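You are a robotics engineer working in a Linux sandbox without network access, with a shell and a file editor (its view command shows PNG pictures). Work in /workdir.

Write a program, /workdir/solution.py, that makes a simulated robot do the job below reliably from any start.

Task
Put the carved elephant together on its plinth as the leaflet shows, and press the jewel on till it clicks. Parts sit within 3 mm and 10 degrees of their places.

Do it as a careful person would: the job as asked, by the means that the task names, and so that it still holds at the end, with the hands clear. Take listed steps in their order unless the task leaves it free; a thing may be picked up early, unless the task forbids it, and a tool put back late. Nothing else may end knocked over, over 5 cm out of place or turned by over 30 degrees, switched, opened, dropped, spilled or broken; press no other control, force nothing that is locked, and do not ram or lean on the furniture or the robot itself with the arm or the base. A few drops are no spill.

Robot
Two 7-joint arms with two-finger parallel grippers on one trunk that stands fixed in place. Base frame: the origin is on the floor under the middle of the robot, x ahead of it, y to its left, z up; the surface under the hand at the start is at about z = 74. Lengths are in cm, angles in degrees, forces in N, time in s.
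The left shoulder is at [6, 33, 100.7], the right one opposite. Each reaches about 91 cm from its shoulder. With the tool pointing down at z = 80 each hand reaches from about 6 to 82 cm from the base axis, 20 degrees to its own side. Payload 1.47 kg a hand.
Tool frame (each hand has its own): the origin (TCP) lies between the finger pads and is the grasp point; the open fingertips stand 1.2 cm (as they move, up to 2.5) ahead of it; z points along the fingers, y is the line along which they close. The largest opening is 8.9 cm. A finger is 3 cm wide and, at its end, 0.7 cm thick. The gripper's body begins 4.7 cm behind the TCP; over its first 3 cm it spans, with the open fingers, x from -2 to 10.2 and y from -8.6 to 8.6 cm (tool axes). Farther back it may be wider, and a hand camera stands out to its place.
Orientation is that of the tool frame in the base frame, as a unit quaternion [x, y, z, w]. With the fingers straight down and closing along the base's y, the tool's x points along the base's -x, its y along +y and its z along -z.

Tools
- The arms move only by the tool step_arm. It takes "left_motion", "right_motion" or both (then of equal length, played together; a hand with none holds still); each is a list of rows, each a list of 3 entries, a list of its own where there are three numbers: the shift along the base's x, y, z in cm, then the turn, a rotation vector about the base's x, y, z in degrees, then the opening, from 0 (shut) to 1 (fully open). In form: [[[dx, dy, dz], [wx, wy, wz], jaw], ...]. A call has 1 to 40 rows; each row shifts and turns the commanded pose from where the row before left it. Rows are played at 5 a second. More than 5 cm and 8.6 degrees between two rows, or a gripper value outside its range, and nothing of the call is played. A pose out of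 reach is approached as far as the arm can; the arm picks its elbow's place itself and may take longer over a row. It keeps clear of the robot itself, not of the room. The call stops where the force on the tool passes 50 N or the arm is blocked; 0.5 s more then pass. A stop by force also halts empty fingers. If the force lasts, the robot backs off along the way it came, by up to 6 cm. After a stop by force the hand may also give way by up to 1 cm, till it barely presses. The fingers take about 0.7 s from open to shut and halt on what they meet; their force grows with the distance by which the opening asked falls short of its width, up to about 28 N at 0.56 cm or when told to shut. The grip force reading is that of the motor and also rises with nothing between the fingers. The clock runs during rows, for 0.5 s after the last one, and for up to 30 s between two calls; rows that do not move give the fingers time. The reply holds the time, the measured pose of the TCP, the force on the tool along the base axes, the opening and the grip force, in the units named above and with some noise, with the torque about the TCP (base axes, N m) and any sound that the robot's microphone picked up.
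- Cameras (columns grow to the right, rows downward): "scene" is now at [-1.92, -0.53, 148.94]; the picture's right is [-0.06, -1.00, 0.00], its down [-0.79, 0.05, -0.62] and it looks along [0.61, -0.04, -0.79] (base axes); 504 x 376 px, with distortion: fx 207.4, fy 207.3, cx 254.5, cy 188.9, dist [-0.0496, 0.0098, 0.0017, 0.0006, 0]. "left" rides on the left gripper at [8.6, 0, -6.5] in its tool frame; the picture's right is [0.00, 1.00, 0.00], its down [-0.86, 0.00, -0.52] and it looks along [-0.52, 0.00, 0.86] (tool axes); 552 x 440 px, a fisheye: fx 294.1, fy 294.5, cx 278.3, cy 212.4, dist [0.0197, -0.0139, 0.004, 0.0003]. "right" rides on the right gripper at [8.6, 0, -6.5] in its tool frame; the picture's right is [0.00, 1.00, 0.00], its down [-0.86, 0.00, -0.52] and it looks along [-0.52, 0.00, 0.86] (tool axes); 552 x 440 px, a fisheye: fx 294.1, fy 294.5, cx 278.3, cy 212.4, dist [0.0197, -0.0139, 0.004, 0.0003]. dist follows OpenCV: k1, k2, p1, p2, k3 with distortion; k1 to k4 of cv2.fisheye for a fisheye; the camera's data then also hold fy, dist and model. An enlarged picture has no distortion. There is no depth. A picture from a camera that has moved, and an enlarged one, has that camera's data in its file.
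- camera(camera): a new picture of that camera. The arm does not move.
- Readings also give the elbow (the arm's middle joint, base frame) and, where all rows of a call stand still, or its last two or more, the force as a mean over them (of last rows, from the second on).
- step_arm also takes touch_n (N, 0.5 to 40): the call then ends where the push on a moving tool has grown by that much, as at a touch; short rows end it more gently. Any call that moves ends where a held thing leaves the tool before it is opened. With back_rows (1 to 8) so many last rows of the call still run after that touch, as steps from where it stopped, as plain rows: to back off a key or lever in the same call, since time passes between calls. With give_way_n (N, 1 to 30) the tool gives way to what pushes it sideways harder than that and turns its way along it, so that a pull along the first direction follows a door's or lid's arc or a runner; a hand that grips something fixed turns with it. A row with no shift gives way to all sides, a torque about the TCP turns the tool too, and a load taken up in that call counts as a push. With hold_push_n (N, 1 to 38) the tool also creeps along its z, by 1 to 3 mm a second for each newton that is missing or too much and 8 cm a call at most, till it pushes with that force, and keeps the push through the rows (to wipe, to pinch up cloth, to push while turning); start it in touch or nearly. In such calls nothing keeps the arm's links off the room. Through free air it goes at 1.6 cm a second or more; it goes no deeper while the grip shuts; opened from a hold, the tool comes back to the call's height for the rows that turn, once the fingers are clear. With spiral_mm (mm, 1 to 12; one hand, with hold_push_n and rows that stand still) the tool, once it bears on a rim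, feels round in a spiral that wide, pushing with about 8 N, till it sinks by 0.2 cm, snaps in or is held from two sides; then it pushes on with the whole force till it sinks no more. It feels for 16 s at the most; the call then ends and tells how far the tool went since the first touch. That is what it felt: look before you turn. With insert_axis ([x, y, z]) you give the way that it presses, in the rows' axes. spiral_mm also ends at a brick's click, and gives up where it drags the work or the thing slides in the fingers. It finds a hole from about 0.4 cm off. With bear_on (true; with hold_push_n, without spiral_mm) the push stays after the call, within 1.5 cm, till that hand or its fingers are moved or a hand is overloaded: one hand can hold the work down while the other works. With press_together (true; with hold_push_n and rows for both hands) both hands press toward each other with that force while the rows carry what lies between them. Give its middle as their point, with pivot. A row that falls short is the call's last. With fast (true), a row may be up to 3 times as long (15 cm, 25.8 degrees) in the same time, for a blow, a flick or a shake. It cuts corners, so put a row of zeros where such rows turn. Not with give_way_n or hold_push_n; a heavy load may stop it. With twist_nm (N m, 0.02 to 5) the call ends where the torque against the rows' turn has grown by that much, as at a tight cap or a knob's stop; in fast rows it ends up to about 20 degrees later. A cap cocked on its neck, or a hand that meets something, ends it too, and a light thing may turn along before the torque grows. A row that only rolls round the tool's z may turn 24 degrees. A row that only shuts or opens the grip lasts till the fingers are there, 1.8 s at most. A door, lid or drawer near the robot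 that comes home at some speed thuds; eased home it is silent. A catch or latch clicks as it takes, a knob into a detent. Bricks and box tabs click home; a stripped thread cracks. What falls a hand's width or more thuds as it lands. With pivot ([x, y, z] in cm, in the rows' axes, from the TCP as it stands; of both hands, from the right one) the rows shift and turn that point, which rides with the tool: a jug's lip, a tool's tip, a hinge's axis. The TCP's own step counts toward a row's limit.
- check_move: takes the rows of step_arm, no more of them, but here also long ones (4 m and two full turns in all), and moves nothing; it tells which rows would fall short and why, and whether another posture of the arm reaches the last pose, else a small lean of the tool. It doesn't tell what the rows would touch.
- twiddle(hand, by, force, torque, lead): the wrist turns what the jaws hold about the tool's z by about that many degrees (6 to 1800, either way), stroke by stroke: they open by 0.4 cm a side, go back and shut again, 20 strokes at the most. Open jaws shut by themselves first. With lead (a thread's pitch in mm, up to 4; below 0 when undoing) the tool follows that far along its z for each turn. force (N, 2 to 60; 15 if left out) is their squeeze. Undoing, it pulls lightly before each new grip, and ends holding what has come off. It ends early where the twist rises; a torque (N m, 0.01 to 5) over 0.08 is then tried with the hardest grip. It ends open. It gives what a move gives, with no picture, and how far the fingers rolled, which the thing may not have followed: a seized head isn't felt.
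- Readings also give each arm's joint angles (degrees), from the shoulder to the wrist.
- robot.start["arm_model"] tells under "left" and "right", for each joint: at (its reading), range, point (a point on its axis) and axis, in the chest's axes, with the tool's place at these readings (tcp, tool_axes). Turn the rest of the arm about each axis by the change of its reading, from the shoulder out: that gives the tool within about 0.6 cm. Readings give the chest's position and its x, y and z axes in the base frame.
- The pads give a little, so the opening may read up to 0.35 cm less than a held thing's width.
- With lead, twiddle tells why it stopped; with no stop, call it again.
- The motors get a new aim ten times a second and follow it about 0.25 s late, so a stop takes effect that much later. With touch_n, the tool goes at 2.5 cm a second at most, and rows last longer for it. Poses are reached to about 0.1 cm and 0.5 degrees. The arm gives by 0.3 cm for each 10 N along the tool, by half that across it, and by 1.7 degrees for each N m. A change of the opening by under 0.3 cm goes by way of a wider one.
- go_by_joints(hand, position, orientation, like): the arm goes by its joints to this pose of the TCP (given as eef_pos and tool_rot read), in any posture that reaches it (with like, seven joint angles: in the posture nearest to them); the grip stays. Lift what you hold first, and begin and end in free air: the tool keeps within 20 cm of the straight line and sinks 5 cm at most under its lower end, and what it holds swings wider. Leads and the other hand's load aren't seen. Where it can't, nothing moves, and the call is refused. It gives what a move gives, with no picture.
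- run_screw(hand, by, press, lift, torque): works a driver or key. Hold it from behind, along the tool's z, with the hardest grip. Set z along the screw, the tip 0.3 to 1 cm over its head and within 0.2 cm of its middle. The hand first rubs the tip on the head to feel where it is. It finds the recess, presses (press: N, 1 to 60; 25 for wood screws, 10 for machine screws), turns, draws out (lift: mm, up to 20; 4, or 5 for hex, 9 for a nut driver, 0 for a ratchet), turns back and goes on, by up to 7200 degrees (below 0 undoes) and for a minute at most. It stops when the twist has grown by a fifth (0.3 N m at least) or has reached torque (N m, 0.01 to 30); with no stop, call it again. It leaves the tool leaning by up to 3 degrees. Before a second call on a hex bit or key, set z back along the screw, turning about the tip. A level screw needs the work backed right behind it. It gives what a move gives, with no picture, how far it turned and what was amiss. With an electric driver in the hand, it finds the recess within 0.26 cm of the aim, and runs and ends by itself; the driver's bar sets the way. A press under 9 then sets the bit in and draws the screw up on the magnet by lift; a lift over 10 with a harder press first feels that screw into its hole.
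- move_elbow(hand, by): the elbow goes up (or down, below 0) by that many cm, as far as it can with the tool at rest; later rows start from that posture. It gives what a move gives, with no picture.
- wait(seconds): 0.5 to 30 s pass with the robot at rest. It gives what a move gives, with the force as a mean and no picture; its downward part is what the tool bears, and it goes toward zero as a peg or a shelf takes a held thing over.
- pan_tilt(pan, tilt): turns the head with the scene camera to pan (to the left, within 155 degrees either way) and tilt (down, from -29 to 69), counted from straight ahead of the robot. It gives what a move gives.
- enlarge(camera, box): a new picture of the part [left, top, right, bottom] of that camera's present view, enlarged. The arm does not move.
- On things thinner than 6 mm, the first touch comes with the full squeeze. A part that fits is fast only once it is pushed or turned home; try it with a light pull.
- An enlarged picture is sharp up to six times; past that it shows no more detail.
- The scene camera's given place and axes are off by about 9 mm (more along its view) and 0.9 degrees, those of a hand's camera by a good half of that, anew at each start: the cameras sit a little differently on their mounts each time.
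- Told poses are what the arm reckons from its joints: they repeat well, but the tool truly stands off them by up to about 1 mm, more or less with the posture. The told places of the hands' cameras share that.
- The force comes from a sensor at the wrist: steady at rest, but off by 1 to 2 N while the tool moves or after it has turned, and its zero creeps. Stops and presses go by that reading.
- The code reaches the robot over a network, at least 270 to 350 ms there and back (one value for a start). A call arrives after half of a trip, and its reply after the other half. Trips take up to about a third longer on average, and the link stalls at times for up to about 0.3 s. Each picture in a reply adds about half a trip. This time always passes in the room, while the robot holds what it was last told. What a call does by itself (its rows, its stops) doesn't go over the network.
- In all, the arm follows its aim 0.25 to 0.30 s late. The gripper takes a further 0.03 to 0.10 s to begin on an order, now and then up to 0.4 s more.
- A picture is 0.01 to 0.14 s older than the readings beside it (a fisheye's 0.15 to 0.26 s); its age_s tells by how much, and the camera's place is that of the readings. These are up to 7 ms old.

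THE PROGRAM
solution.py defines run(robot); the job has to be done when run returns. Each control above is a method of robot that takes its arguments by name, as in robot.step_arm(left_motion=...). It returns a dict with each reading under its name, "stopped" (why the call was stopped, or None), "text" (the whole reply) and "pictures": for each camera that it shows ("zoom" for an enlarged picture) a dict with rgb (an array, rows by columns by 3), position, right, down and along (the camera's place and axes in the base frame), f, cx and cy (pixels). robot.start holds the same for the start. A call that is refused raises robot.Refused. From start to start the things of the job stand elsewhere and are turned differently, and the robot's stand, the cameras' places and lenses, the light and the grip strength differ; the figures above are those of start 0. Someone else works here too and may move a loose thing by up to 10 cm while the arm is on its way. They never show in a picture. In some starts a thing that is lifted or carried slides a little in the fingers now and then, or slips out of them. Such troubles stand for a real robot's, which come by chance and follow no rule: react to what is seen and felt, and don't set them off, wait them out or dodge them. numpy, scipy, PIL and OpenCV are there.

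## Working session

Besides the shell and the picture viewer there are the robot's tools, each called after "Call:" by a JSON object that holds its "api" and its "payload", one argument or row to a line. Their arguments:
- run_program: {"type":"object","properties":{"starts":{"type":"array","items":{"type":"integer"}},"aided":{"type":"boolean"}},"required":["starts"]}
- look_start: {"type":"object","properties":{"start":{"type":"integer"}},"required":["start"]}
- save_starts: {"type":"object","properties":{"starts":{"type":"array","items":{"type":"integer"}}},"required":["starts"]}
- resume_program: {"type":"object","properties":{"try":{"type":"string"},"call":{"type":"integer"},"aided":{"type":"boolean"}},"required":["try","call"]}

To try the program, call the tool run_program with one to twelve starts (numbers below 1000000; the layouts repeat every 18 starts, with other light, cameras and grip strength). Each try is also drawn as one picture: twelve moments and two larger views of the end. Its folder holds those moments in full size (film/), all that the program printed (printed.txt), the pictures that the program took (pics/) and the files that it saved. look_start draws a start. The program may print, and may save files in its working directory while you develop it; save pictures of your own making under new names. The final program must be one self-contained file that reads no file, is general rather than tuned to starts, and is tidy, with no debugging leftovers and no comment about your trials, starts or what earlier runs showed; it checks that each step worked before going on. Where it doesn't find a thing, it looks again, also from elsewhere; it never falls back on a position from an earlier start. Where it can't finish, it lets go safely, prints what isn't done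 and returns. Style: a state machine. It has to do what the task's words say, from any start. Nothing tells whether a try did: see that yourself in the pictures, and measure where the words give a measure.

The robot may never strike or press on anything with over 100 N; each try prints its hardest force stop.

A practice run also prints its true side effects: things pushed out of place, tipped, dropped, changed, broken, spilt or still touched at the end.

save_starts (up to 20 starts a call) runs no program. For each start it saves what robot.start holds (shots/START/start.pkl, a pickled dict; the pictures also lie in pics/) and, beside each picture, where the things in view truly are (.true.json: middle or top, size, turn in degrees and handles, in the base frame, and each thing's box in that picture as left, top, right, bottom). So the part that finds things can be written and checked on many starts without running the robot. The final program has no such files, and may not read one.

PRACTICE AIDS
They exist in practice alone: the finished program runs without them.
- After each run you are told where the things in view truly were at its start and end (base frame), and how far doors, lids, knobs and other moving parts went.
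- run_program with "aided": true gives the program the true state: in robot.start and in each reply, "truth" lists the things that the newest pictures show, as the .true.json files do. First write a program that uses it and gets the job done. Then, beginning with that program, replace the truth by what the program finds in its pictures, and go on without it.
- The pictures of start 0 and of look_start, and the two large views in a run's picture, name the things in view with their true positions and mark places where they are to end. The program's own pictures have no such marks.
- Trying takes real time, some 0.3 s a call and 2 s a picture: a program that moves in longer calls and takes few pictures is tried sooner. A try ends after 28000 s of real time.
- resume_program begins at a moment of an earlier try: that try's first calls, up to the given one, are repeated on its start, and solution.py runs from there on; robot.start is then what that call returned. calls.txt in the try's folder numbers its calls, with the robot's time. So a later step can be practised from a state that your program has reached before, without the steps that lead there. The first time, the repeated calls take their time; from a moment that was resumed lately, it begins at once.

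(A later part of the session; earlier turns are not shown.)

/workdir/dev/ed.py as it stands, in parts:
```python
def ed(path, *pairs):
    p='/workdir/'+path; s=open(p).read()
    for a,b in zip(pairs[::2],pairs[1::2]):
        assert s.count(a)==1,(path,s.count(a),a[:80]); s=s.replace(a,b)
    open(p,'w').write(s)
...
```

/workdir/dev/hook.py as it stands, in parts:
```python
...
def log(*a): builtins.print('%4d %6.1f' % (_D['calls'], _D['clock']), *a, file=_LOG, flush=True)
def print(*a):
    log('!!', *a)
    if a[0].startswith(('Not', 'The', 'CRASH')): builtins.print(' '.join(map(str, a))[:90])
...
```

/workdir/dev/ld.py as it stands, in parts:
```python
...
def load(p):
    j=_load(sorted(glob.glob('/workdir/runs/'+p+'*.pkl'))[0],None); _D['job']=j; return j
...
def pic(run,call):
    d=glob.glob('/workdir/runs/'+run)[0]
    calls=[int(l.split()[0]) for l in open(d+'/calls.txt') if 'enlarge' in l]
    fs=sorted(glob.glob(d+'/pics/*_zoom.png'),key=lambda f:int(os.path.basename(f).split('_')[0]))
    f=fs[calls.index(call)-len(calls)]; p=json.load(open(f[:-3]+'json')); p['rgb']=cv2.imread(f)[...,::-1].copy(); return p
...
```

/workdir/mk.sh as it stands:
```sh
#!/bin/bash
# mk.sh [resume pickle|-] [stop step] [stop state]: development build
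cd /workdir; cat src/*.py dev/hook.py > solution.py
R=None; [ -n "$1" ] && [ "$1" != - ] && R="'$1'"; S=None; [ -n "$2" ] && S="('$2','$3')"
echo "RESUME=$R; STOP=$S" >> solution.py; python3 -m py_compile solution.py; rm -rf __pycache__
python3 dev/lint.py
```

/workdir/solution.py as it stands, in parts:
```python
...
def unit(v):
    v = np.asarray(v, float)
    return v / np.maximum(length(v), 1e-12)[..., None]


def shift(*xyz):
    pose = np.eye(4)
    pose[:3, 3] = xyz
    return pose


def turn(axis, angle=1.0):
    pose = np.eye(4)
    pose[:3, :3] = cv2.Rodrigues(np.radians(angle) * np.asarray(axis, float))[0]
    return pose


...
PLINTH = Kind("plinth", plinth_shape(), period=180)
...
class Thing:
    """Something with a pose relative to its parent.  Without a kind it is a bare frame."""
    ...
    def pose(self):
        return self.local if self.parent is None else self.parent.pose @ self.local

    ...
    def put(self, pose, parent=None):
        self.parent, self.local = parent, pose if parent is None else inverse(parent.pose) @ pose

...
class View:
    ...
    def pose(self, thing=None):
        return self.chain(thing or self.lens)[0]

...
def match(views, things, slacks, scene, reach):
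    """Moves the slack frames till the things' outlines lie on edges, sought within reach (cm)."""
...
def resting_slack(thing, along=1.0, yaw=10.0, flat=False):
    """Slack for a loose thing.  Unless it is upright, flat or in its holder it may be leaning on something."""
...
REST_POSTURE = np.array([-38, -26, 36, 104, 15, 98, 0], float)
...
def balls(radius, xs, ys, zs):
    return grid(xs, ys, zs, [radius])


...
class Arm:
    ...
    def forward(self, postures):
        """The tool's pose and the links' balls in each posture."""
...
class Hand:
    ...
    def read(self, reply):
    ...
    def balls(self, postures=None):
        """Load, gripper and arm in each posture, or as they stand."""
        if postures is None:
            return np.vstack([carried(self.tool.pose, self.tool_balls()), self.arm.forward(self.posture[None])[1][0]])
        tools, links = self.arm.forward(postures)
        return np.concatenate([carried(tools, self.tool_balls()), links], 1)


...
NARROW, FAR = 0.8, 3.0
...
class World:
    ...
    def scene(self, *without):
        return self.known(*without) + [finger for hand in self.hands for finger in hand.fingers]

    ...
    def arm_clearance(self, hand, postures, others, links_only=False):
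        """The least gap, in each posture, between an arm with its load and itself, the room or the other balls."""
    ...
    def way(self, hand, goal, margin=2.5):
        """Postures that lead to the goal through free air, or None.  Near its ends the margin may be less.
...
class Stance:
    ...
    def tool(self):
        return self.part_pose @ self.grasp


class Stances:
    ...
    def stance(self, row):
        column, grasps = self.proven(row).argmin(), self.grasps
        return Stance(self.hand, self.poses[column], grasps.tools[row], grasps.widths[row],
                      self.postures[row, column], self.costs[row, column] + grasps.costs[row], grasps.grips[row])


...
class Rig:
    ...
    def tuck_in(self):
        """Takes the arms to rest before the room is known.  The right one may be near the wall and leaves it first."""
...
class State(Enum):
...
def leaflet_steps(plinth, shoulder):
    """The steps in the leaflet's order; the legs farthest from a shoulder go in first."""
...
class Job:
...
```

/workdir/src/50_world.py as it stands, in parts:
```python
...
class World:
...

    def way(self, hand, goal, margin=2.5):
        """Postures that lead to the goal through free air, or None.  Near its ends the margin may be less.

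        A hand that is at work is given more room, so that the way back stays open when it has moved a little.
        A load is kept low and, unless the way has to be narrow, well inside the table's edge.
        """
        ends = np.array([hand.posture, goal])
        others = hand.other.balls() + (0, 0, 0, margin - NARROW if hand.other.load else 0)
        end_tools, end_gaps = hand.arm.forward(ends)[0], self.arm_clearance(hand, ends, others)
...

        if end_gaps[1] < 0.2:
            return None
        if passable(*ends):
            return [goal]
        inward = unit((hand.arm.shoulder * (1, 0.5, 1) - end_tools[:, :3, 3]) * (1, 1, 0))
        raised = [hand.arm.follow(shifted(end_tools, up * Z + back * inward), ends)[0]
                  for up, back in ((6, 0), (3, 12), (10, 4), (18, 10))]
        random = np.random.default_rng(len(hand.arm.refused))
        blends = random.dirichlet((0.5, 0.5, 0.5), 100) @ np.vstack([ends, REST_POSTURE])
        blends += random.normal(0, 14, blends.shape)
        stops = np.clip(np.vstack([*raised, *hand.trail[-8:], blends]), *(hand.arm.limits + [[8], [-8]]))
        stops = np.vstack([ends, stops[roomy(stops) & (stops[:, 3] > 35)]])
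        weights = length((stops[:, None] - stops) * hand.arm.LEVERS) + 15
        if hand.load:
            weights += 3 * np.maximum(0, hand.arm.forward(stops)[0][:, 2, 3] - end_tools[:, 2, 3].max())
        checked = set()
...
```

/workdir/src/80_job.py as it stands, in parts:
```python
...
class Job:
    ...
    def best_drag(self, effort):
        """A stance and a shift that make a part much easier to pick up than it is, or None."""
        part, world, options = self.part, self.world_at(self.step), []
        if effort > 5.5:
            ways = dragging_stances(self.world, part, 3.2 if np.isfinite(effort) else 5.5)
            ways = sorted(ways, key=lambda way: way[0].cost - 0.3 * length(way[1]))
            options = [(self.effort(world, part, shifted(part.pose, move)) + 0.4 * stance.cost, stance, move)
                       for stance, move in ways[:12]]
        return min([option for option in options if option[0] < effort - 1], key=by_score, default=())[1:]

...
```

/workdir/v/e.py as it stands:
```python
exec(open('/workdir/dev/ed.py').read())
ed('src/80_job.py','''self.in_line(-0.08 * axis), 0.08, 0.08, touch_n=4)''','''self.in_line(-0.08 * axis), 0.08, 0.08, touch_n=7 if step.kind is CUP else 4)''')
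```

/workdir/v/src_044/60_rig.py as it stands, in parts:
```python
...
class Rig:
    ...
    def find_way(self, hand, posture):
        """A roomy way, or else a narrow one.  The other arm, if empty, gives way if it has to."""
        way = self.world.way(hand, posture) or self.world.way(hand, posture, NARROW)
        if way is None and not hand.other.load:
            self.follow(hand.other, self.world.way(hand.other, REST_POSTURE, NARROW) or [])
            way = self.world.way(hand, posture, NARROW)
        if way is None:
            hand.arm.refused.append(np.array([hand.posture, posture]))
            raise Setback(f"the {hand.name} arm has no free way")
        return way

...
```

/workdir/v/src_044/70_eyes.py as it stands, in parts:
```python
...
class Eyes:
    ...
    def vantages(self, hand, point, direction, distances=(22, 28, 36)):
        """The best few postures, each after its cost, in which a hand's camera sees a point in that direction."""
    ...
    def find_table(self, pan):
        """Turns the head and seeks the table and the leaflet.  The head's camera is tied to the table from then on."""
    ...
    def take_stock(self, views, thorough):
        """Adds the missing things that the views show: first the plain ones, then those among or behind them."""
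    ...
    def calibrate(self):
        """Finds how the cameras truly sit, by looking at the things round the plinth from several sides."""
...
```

```bash
cd /workdir; python3 - <<'E'
import glob,json,os,numpy as np
d='runs/044_start274'
L=[l.split() for l in open(d+'/calls.txt')]
fs=sorted(glob.glob(d+'/pics/*_zoom.json'),key=lambda f:int(os.path.basename(f).split('_')[0]))
calls=[int(l[0]) for l in L if l[3]=='enlarge']
F=dict(zip(calls[::-1],fs[::-1]))
out=[]
for l in L[310:420]:
    n=int(l[0])
    if l[3]=='enlarge':
        p=json.load(open(F[n]))['position']
        out.append('S%d'%n if p[2]>140 else '%d(%.0f,%.0f,%.0f)'%(n,*p))
    elif l[3]!='wait': out.append({'go_by_joints':'g','step_arm':'s'}[l[3]])
print(' '.join(out))
E
grep -n "def calibrate" -A32 src/70_eyes.py | cut -d- -f2-; grep -n "def head_shape" -A18 src/20_models.py | cut -d- -f2-
```

```text
311(63,-10,93) 312(57,-29,97) g s s 316(63,-6,99) S317 g S320 S321 S322 S323 S324 S325 S326 327(50,26,122) 328(50,-26,122) s g 332(51,-3,89) s s s s 337(51,-3,89) S338 g g S342 343(62,3,100) s S345 346(62,3,95) g 349(70,20,93) g g 353(38,19,95) s s S356 357(38,19,95) 358(62,3,91) g s s 362(62,3,98) S363 g S366 S367 S368 S369 S370 S371 S372 g 375(76,-16,98) s g 379(77,-12,91) s s s s s s s s g S390 S391 S392 S393 S394 S395 g 398(68,-12,109) S399 400(68,-12,109) g 403(74,-29,81) g g S407 S408 S409 S410 S411 S412 S413 g g 417(84,-13,97) g S420
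318:    def calibrate(self):
        """Finds how the cameras truly sit, by looking at the things round the plinth from several sides."""
        world, table, plinth = self.world, self.world.table, self.world.of(PLINTH)[0]
        marks = [thing for thing in world.things if angle_between(thing.pose[:3, 2], Z) < 1 and thing.parent is table]
        slacks = [Slack(table, (2, 2, 0.3, 0.02, 0.02, 1.5)), Slack(self.head.lens, (1, 0.7))]
        slacks += [resting_slack(thing, 0.4, 3) for thing in marks]
        views = self.tiles(table)
        for hand in self.rig.hands:
            slacks.append(Slack(hand.camera.lens, (0.5, 0.5, 0.9, 0.5, 0.5, 0.5), hand.camera.mount))
            toward = swing(X, (plinth.centre - hand.arm.shoulder) * (1, 1, 0))
            count = len(views)
            for azimuth, elevation, far in ((0, 65, 38), (-65, 45, 24), (65, 45, 24), (0, 30, 26), (0, 88, 22)):
                direction = apply(toward @ turn(Z, azimuth) @ turn(Y, elevation), X)
                if self.take_vantage(hand, self.vantages(hand, plinth.centre, direction, (far, far + 6))):
                    views.append(self.look(hand.camera, plinth.centre, 0.5 * far))
                    reach = 1.2 if len(views) > count + 1 else 3.0
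                    match(views[6:], marks, slacks[:1] + slacks[2 + len(marks):], world.scene(), reach)
            if len(views) < count + 3 or support(views[count:], plinth, world.scene())[0] < 0.5:
                raise Setback(f"the {hand.name} camera got no good views of the plinth")
            self.rig.park(hand)
        wobbles = [Slack(view.wobble, view.camera.wobble) for view in views if view.camera is not self.head]
        match(views, marks + [table], slacks + wobbles, world.scene(), 0.7)
        return views


64:def head_shape():
    return Shape(
        ("red", loft(2.60, (0, 1.67, 1.60), (0.71, 2.11, 2.03), (1.79, 2.28, 2.19), (2.91, 2.29, 2.19),
                     (3.86, 2.08, 1.98), (HEAD_TOP, 1.72, 1.65))),
        *tube("red", (1.75, 2.26, 1.06), (2.87, 1.62, 0.87), (3.66, 1.13, 0.77), (4.25, 1.08, 0.74),
              (5.01, 1.38, 0.68), (5.50, 2.08, 0.64), (5.62, 2.96, 0.58), (5.36, 3.95, 0.52),
              (5.11, 4.82, 0.46), (5.29, 5.33, 0.44), (5.68, 5.60, 0.45)),
        *mirrored("gold", apply(TUSK_SOCKET, lathe((-1.30, 0.62), (-0.10, 0.61), (0, 0.57)))),
        *mirrored("hole", apply(TUSK_SOCKET, round_hole(0, 0.34))),
        *mirrored("hole", square_hole(0, 0.29, 0.49) + EAR_SLOT),
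        ("hole", square_hole(0, 0.59, 0.59)))


def tusk_shape():
    return Shape(
        ("ivory", lathe((0, 0.43), (1.19, 0.42), (2.33, 0.36), (3.36, 0.25), (4.18, 0.07))),
        ("pale", lathe((-1.10, 0.19), (-0.90, 0.30), (0, 0.30))))
```

```bash
cd /workdir; cat > dev/x_half.py <<'E'
def _survey(job):
    _D['job'] = job; job.rig.tuck_in(); views = job.eyes.find_table(pan=-5); W = job.world
    plinth = Thing(PLINTH, shift(62.8, -5.9, 74) @ turn(Z, 99)); plinth.put(plinth.pose, W.table); W.things.append(plinth)
    job.steps = leaflet_steps(plinth, job.rig.hands[0].arm.shoulder)
    for s in job.steps[1:7]:
        t = Thing(s.kind, s.seat); t.put(t.pose, s.carrier.part); s.part = t; W.things.append(t)
    match(views, [s.part for s in job.steps[:7]], [resting_slack(plinth, 1, 3)], W.scene(), 1.5)
    job.eyes.take_stock(views, thorough=False); job.eyes.take_stock(views, thorough=True)
    job.eyes.calibrate()
    return State.SEEK
Job.survey = _survey
E
./mk.sh - "left tusk" LOCATE; cat dev/x_half.py >> solution.py; sed -n 386,391p runs/044_start274/calls.txt
cat > /tmp/w.py <<'E'
exec(open('/workdir/dev/ld.py').read())
n=[int(l.split()[0]) for l in open('/workdir/runs/038_start216/log.txt') if 'CHOOSE left tusk' in l][-1]
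j=load('038_start216/s%04d_CHOOSE'%n); W=j.world; h=j.rig.hands[0]
print([s.name for s in j.steps if s.part], j.steps[8].stance.hand.name, j.steps[8].stance.posture.round())
for c in (581,587):
    p=pic('044_start270',c); print(c,np.round(p['position'],1),np.round(p['along'],2),np.round(p['right'],2))
pt=j.steps[8].part.centre; d=unit(pt-p['position'])
for start in (j.steps[8].stance.posture,REST_POSTURE):
  h.posture=start
  for cost,q in sorted(j.eyes.vantages(h,pt,d),key=by_score)[:4]:
    h.posture=q; h.tool.local=h.arm.forward(q[None])[0][0]; h.trail=[]; res=[]; t=time.time()
    for k in range(6):
        h.arm.refused=[np.zeros((2,7))+999]*k; res.append(len(W.way(h,REST_POSTURE,NARROW) or []))
    print(round(cost,1),q.round(),h.camera.lens.pose[:3,3].round(),W.arm_clearance(h,q[None],h.other.balls()).round(1),res,'%.1fs'%((time.time()-t)/6),flush=True)
E
OMP_NUM_THREADS=1 OPENBLAS_NUM_THREADS=1 timeout 100 python3 /tmp/w.py; grep -n "def take_vantage" -A16 src/70_eyes.py | cut -d- -f2-
```

```text
386 707.2 s step_arm
387 708.3 s step_arm
388 712.2 s go_by_joints
389 713.5 s wait
390 713.9 s enlarge
391 714.3 s enlarge
['plinth', 'leg 1', 'leg 2', 'leg 3', 'leg 4', 'body', 'saddle', 'head', 'left tusk'] left [ 51.  58.  22.  70. -69. 108.  72.]
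581 [37.6 -7.5 84.1] [ 0.89  0.44 -0.12] [-0.13  0.49  0.86]
587 [ 33.9 -12.8  86.6] [ 0.89  0.44 -0.12] [-0.13  0.49  0.86]
2.9 [ 51.  46.  31.  78. -62. 104. -78.] [ 30. -15.  87.] [3.] [2, 3, 3, 3, 0, 3] 0.5s
2.3 [ 51.  46.  31.  78. -62. 104. -78.] [ 30. -15.  87.] [3.] [2, 3, 3, 3, 0, 3] 0.5s
163:    def take_vantage(self, hand, options):
        """Takes a hand to the best of some vantages to which there is a short way.  Tells whether there is one."""
        for _, posture in sorted(options, key=by_score)[:10]:
            if len(self.world.way(hand, posture) or ()) in (1, 2):
                self.rig.travel(hand, posture)
                return True
        return False

    def find_table(self, pan):
        """Turns the head and seeks the table and the leaflet.  The head's camera is tied to the table from then on."""
        self.rig.act("pan_tilt", pan=pan, tilt=50)
        picture = self.rig.ask("camera", camera="scene")["pictures"]["scene"]
        matrix = np.array([[picture["f"], 0, picture["cx"]], [0, picture["fy"], picture["cy"]], [0, 0, 1]])
        self.head = Camera("scene", picture, Thing(local=told_pose(picture)), wobble=(0.15, 0.1))
        whole = [self.view(self.head, picture, cv2.undistort(picture["rgb"], matrix, np.array(picture["dist"])))]
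        ahead = LEAFLET.places(np.array([75, -5, TABLE_HEIGHT]), (25, 25, 0))
        leaflets = search(whole, LEAFLET, turns(Z, np.arange(-20, 21, 5)), ahead, [], enough=0.4)
```

Call:
{"api": "resume_program", "payload": {
  "try": "044_start274",
  "call": 389,
  "aided": true
}}

```text
start 274: the program ran to its end; ended at 714 s after 0 calls; force stops 0; side effects: none; picture: runs/045_start274/film.png
truly, at the start (base frame, cm): oval plinth middle [62.8, -5.9, 74.9], turned -81.0 degrees; elephant leg middle [80.4, 36.0, 77.2], turned 68.0 degrees; elephant leg middle [47.0, 18.0, 77.2], turned -100.0 degrees; elephant leg middle [47.4, 23.2, 77.2], turned 44.0 degrees; elephant leg middle [65.9, 10.8, 77.2], turned 100.0 degrees; elephant body middle [62.3, 23.6, 78.0], turned -105.0 degrees; elephant head middle [74.0, -22.5, 77.0], turned -104.0 degrees; elephant ear middle [60.2, -27.6, 78.1], turned 94.0 degrees; elephant ear middle [60.7, -34.2, 78.1], turned 94.0 degrees; elephant tail middle [68.9, -11.0, 75.1], turned 179.0 degrees; wooden tusk middle [83.0, -33.5, 75.7], turned -64.0 degrees; wooden tusk middle [87.5, -31.3, 75.7], turned -64.0 degrees; saddle middle [50.1, -1.9, 76.2], turned 55.0 degrees; lotus cup middle [49.7, -17.5, 75.5], turned -54.0 degrees; flame jewel middle [52.2, -23.7, 75.7], turned 28.0 degrees; ear holder middle [60.7, -34.2, 76.6], turned -86.0 degrees
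truly, at the end (base frame, cm): oval plinth middle [62.8, -5.9, 74.9], turned -81.0 degrees; elephant leg middle [60.8, -3.2, 78.0], turned 62.0 degrees; elephant leg middle [64.7, -8.6, 78.0], turned 74.0 degrees; elephant leg middle [61.8, -9.1, 78.0], turned 66.0 degrees; elephant leg middle [63.8, -2.7, 78.0], turned 108.0 degrees; elephant body middle [62.4, -4.0, 84.3], turned 99.0 degrees; elephant head middle [79.3, -8.1, 76.2], turned 77.0 degrees; elephant ear middle [60.2, -27.6, 78.1], turned 94.0 degrees; elephant ear middle [60.7, -34.2, 78.1], turned 94.0 degrees; elephant tail middle [48.8, -1.7, 74.5], turned 121.0 degrees; wooden tusk middle [83.0, -33.5, 75.7], turned -64.0 degrees; saddle middle [62.7, -5.9, 85.1], turned 99.0 degrees; lotus cup middle [49.7, -17.5, 75.5], turned -54.0 degrees; flame jewel middle [52.2, -23.7, 75.7], turned 28.0 degrees
CRASH KeyError('left')
```

```bash
cd /workdir; sed -n '/SEEK/,$p' runs/045_start274/log.txt | grep -v "go_b\|enla" | head -70 | cut -c1-200
```

```text
(no output)
```

```bash
cd /workdir; cat >> dev/x_half.py <<'E'
_run0 = run
def run(robot):
    s = robot.start; s.setdefault('arm_model', pickle.load(open('/workdir/shots/4/start.pkl', 'rb'))['arm_model'])
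    for n in ('left', 'right'): s['pictures'][n] = robot.camera(camera=n)['pictures'][n]
    _run0(robot)
E
python3 - <<'E'
exec(open('/workdir/dev/ed.py').read())
ed('src/50_world.py','def way(self, hand, goal, margin=2.5):','def way(self, hand, goal, margin=2.5, attempt=0):','np.random.default_rng(len(hand.arm.refused))','np.random.default_rng((len(hand.arm.refused), attempt))')
ed('src/60_rig.py','''            way = self.world.way(hand, posture, NARROW)
        if way is None:
''','''        for attempt in range(8):
            way = way or self.world.way(hand, posture, NARROW, attempt)
        if way is None:
''')
import numpy as np; print(np.random.default_rng((0,0)).random(),np.random.default_rng(0).random())
E
./mk.sh - "left tusk" LOCATE; cat dev/x_half.py >> solution.py
```

```text
0.6369616873214543 0.6369616873214543
```

Call:
{"api": "resume_program", "payload": {
  "try": "044_start274",
  "call": 389,
  "aided": true
}}

```text
start 274: the program ran to its end; ended at 1057 s after 152 calls; force stops 0; side effects: none; picture: runs/046_start274/film.png
truly, at the start (base frame, cm): oval plinth middle [62.8, -5.9, 74.9], turned -81.0 degrees; elephant leg middle [80.4, 36.0, 77.2], turned 68.0 degrees; elephant leg middle [47.0, 18.0, 77.2], turned -100.0 degrees; elephant leg middle [47.4, 23.2, 77.2], turned 44.0 degrees; elephant leg middle [65.9, 10.8, 77.2], turned 100.0 degrees; elephant body middle [62.3, 23.6, 78.0], turned -105.0 degrees; elephant head middle [74.0, -22.5, 77.0], turned -104.0 degrees; elephant ear middle [60.2, -27.6, 78.1], turned 94.0 degrees; elephant ear middle [60.7, -34.2, 78.1], turned 94.0 degrees; elephant tail middle [68.9, -11.0, 75.1], turned 179.0 degrees; wooden tusk middle [83.0, -33.5, 75.7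], turned -64.0 degrees; wooden tusk middle [87.5, -31.3, 75.7], turned -64.0 degrees; saddle middle [50.1, -1.9, 76.2], turned 55.0 degrees; lotus cup middle [49.7, -17.5, 75.5], turned -54.0 degrees; flame jewel middle [52.2, -23.7, 75.7], turned 28.0 degrees; ear holder middle [60.7, -34.2, 76.6], turned -86.0 degrees
truly, at the end (base frame, cm): oval plinth middle [62.8, -5.9, 74.9], turned -81.0 degrees; elephant leg middle [60.8, -3.2, 78.0], turned 62.0 degrees; elephant leg middle [61.8, -9.1, 78.0], turned 66.0 degrees; elephant body middle [62.4, -4.0, 84.3], turned 99.0 degrees; elephant head middle [61.2, 4.0, 85.6], turned 99.0 degrees; elephant ear middle [60.2, -27.6, 78.1], turned 94.0 degrees; elephant ear middle [60.7, -34.2, 78.1], turned 94.0 degrees; elephant tail middle [48.8, -1.7, 74.5], turned 121.0 degrees; saddle middle [62.7, -5.9, 85.1], turned 99.0 degrees; lotus cup middle [49.7, -17.5, 75.5], turned -54.0 degrees; flame jewel middle [52.2, -23.7, 75.7], turned 28.0 degrees
```

```bash
cd /workdir; sed -n '/SEEK/,$p' runs/046_start274/log.txt | grep -v "go_b\|enla" | head -50 | cut -c1-200
```

```text
  51  817.8 SEEK survey (real 141 cpu 84)
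  58  824.5   stock  MISSING ['head']
  61  860.8   stock head 0.78 [79. -8.] MISSING []
  61  860.8 CHOOSE survey (real 217 cpu 139)
  61  860.8 LOCATE head (real 221 cpu 144)
  66  881.3   fit head ['s', 'r', 'r'] moved [ 0.06 -0.11 -0.2   1.07 -0.58  0.76] doubt 0.074 sup [0.81 1.  ] true-est [-0.05  0.18  0.04] yaw 77.0/77 tilt 167
  66  881.3 PLAN head (real 232 cpu 146)
  66  881.3   stance right cost 0.3 tilt 30 tip [ 5.57  0.96 -0.14] dir [0.14 0.38 0.92] q [ 17.  56.   3.  68.   8.  27. -18.]
  66  881.3 APPROACH head (real 239 cpu 151)
  67  889.2     step r [ 75.68 -18.69  82.32] F [0.6, 0.1, -0.2] w 0.0 q [ 11  48 -12  83  75  52  48] rows 1  
  70  892.9   fit head ['s', 'r', 'r', 'r'] moved [ 0.01 -0.03  0.03  0.13  0.03 -0.04] doubt 0.063 sup [0.83 1.  ] true-est [-0.03  0.15  0.05] yaw 77.0/77 tilt 167
  70  892.9 DRAG head (real 246 cpu 152)
  71  895.1     step r [77.98 -7.46 86.44] F [0.5, 0.0, -0.3] w 0.0 q [ 16  47   3  77   9  27 -19] rows 2  
  72  899.0     step r [79.87 -6.4  82.58] F [0.1, 0.0, 0.0] w 0.0 q [ 17  55   3  69   8  26 -18] rows 15 {'touch_n': 3.5} 
  73  902.4     step r [79.86 -6.39 82.04] F [-0.1, -0.1, 1.6] w 0.0 q [ 18  56   2  68   8  27 -18] rows 13 {'touch_n': 2} 
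  74  909.7     step r [ 75.72 -13.41  80.59] F [0.1, 0.2, 0.2] w 0.0 q [  9  45   8  90  11  16 -26] rows 32 {'hold_push_n': 4, 'insert_axis': [0, 0, -1]} 
  75  912.3     step r [ 75.78 -13.37  85.57] F [-0.1, -0.1, 0.2] w 0.0 q [  9  40   7  90  10  22 -25] rows 9  
  75  912.3 !! head: the fingers slid off the part
  75  912.3 RECOVER head (real 259 cpu 152)
  75  912.3 SEEK head (real 259 cpu 152)
  83  916.2   stock head 0.78 [ 76. -14.] MISSING []
  83  916.2 CHOOSE head (real 292 cpu 177)
  83  916.2 LOCATE head (real 292 cpu 177)
  88  950.4   fit head ['s', 'r'] moved [ 0.07  0.1  -0.09  0.38 -0.25 -0.28] doubt 0.123 sup [0.78 1.  ] true-est [0.06 0.03 0.03] yaw 82.0/82 tilt 97
  88  950.4 PLAN head (real 316 cpu 179)
  88  950.4   stance right cost 2.1 tilt 26 tip [-0.97 -1.08  2.2 ] dir [ 0.5  -0.87  0.  ] q [  1.  64.   9.  54.  20.  64. -84.]
  88  950.4 APPROACH head (real 321 cpu 182)
  89  956.4     step r [ 70.06 -17.9   89.81] F [-0.1, -0.4, 0.2] w 5.33 q [ 7 34  2 85 19 53  0] rows 1  
  92  960.4   fit head ['s', 'r', 'r'] moved [-0.03  0.02 -0.   -0.03  0.07 -0.02] doubt 0.090 sup [0.83 1.  ] true-est [ 0.07  0.06 -0.03] yaw 82.0/82 tilt 97
  92  960.4 PICK head (real 329 cpu 183)
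  93  963.2     step r [ 75.05 -19.38  81.57] F [0.0, 0.0, -0.5] w 5.33 q [ -2  61  12  53  18  69 -83] rows 2  
  94  967.0     step r [ 74.91 -17.42  77.36] F [0.2, -0.1, -0.3] w 5.33 q [ -1  64  12  53  17  64 -83] rows 15 {'touch_n': 3.5} 
  95  968.8     step r [ 74.92 -17.43  77.4 ] F [0.1, 0.0, 0.2] w 4.39 q [ -1  64  12  53  17  64 -83] rows 1  
  96  971.6     step r [ 74.88 -17.44  84.41] F [0.1, 0.1, -0.6] w 4.39 q [ -1  59  12  52  17  71 -80] rows 10  
  96  971.6 ROUTE head (real 336 cpu 183)
  98  971.6   fit head ['r', 's'] moved [ 0.13 -0.01 -0.   -0.18 -0.    0.18] doubt 0.044 sup [0.87 0.99] true-est [ 0.07  0.11 -0.03] yaw 82.0/82 tilt 96
  98  971.6   stance left cost 0.7 tilt 30 tip [-0.45  0.    1.62] dir [-0.5   0.   -0.87] q [ 13.  29.  12. 103.  34.  37. -84.]
  98  971.6 HAND_OVER head (real 340 cpu 184)
  99  975.2     step l [ 41.13  25.11 115.85] F [-1.2, -0.8, -0.5] w 5.4 q [-40 -27  37 104  16  98  -1] rows 1  
 105  981.3   fit head ['s', 'l', 'r'] moved [ 0.    0.    0.01 -0.85  0.11  0.14] doubt 0.047 sup [0.87 0.98] true-est [ 0.09  0.14 -0.05] yaw 138.0/138 tilt 61
 106  984.3     step l [67.51  1.53 97.54] F [0.0, -0.2, 0.0] w 5.4 q [ -8  47  29  74  50  68 -36] rows 2  
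 107  988.2     step l [67.09 -2.58 95.63] F [-0.1, 0.4, 0.1] w 5.4 q [ -5  49  30  74  51  62 -36] rows 15 {'touch_n': 3.5} 
 108  989.4     step l [67.11 -2.56 95.59] F [-0.2, 0.1, 0.3] w 4.39 q [ -5  49  30  74  51  63 -36] rows 1  
 109  991.0     step l [67.1  -2.56 95.64] F [0.0, 0.6, 0.4] w 4.39 q [ -5  49  30  74  51  63 -36] rows 1  
 110  992.6     step r [68.08 -5.77 95.9 ] F [0.4, 0.4, -1.0] w 5.28 q [   1   40   17   71   30   67 -143] rows 3  
 111  995.0     step r [ 68.47 -10.14 101.33] F [0.7, 0.7, -1.3] w 5.28 q [  -3   38   17   66   29   76 -142] rows 8  
 111  995.0 ROUTE head (real 364 cpu 185)
 113  995.0   fit head ['l', 's'] moved [-0.04  0.01 -0.01  0.4  -0.15 -0.01] doubt 0.048 sup [0.79 0.89] true-est [ 0.11  0.1  -0.01] yaw 138.0/138 tilt 61
 113  995.0   stance left cost 0.4 tilt 30 tip [-0.58 -0.03  1.6 ] dir [-0.5  -0.   -0.86] q [ 11.  29.  13. 103.  33.  37. -84.]
 113  995.0 CARRY head (real 366 cpu 185)
```

```bash
cd /workdir; python3 - <<'E'
exec(open('/workdir/dev/ed.py').read())
ed('src/80_job.py','''3.2 if np.isfinite(effort) else 5.5)
''','''3.2 if np.isfinite(effort) else 6.3)  # a tall one may tip
''')
E
awk 'length>120 {print FILENAME":"FNR}' src/*.py; ./mk.sh; cp -r src v/src_047; cat src/*.py > solution.py; python3 -m py_compile solution.py; rm -rf __pycache__; diff <(cat v/src_044/*.py) solution.py; grep -nEi "open\(|truth|pickle|imwrite|trial|debug" solution.py; tail -3 solution.py
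```

```text
1243c1243
<     def way(self, hand, goal, margin=2.5):
---
>     def way(self, hand, goal, margin=2.5, attempt=0):
1276c1276
<         random = np.random.default_rng(len(hand.arm.refused))
---
>         random = np.random.default_rng((len(hand.arm.refused), attempt))
1535,1536c1535,1536
< def dragging_stances(world, part):
<     """Stances for pressing shut fingers on top of a low part, each with a free shift along the table.
---
> def dragging_stances(world, part, height):
>     """Stances for pressing shut fingers on top of a part up to so high, each with a free shift along the table.
1543c1543
<     if part.bottom > table[2, 3] + 0.9 or top[2] > table[2, 3] + 3.2:
---
>     if part.bottom > table[2, 3] + 0.9 or top[2] > table[2, 3] + height:
1685c1685,1686
<             way = self.world.way(hand, posture, NARROW)
---
>         for attempt in range(8):
>             way = way or self.world.way(hand, posture, NARROW, attempt)
2350c2351,2352
<             ways = sorted(dragging_stances(self.world, part), key=lambda way: way[0].cost - 0.3 * length(way[1]))
---
>             ways = dragging_stances(self.world, part, 3.2 if np.isfinite(effort) else 6.3)  # a tall one may tip
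>             ways = sorted(ways, key=lambda way: way[0].cost - 0.3 * length(way[1]))

def run(robot):
    Job(robot).run()
```

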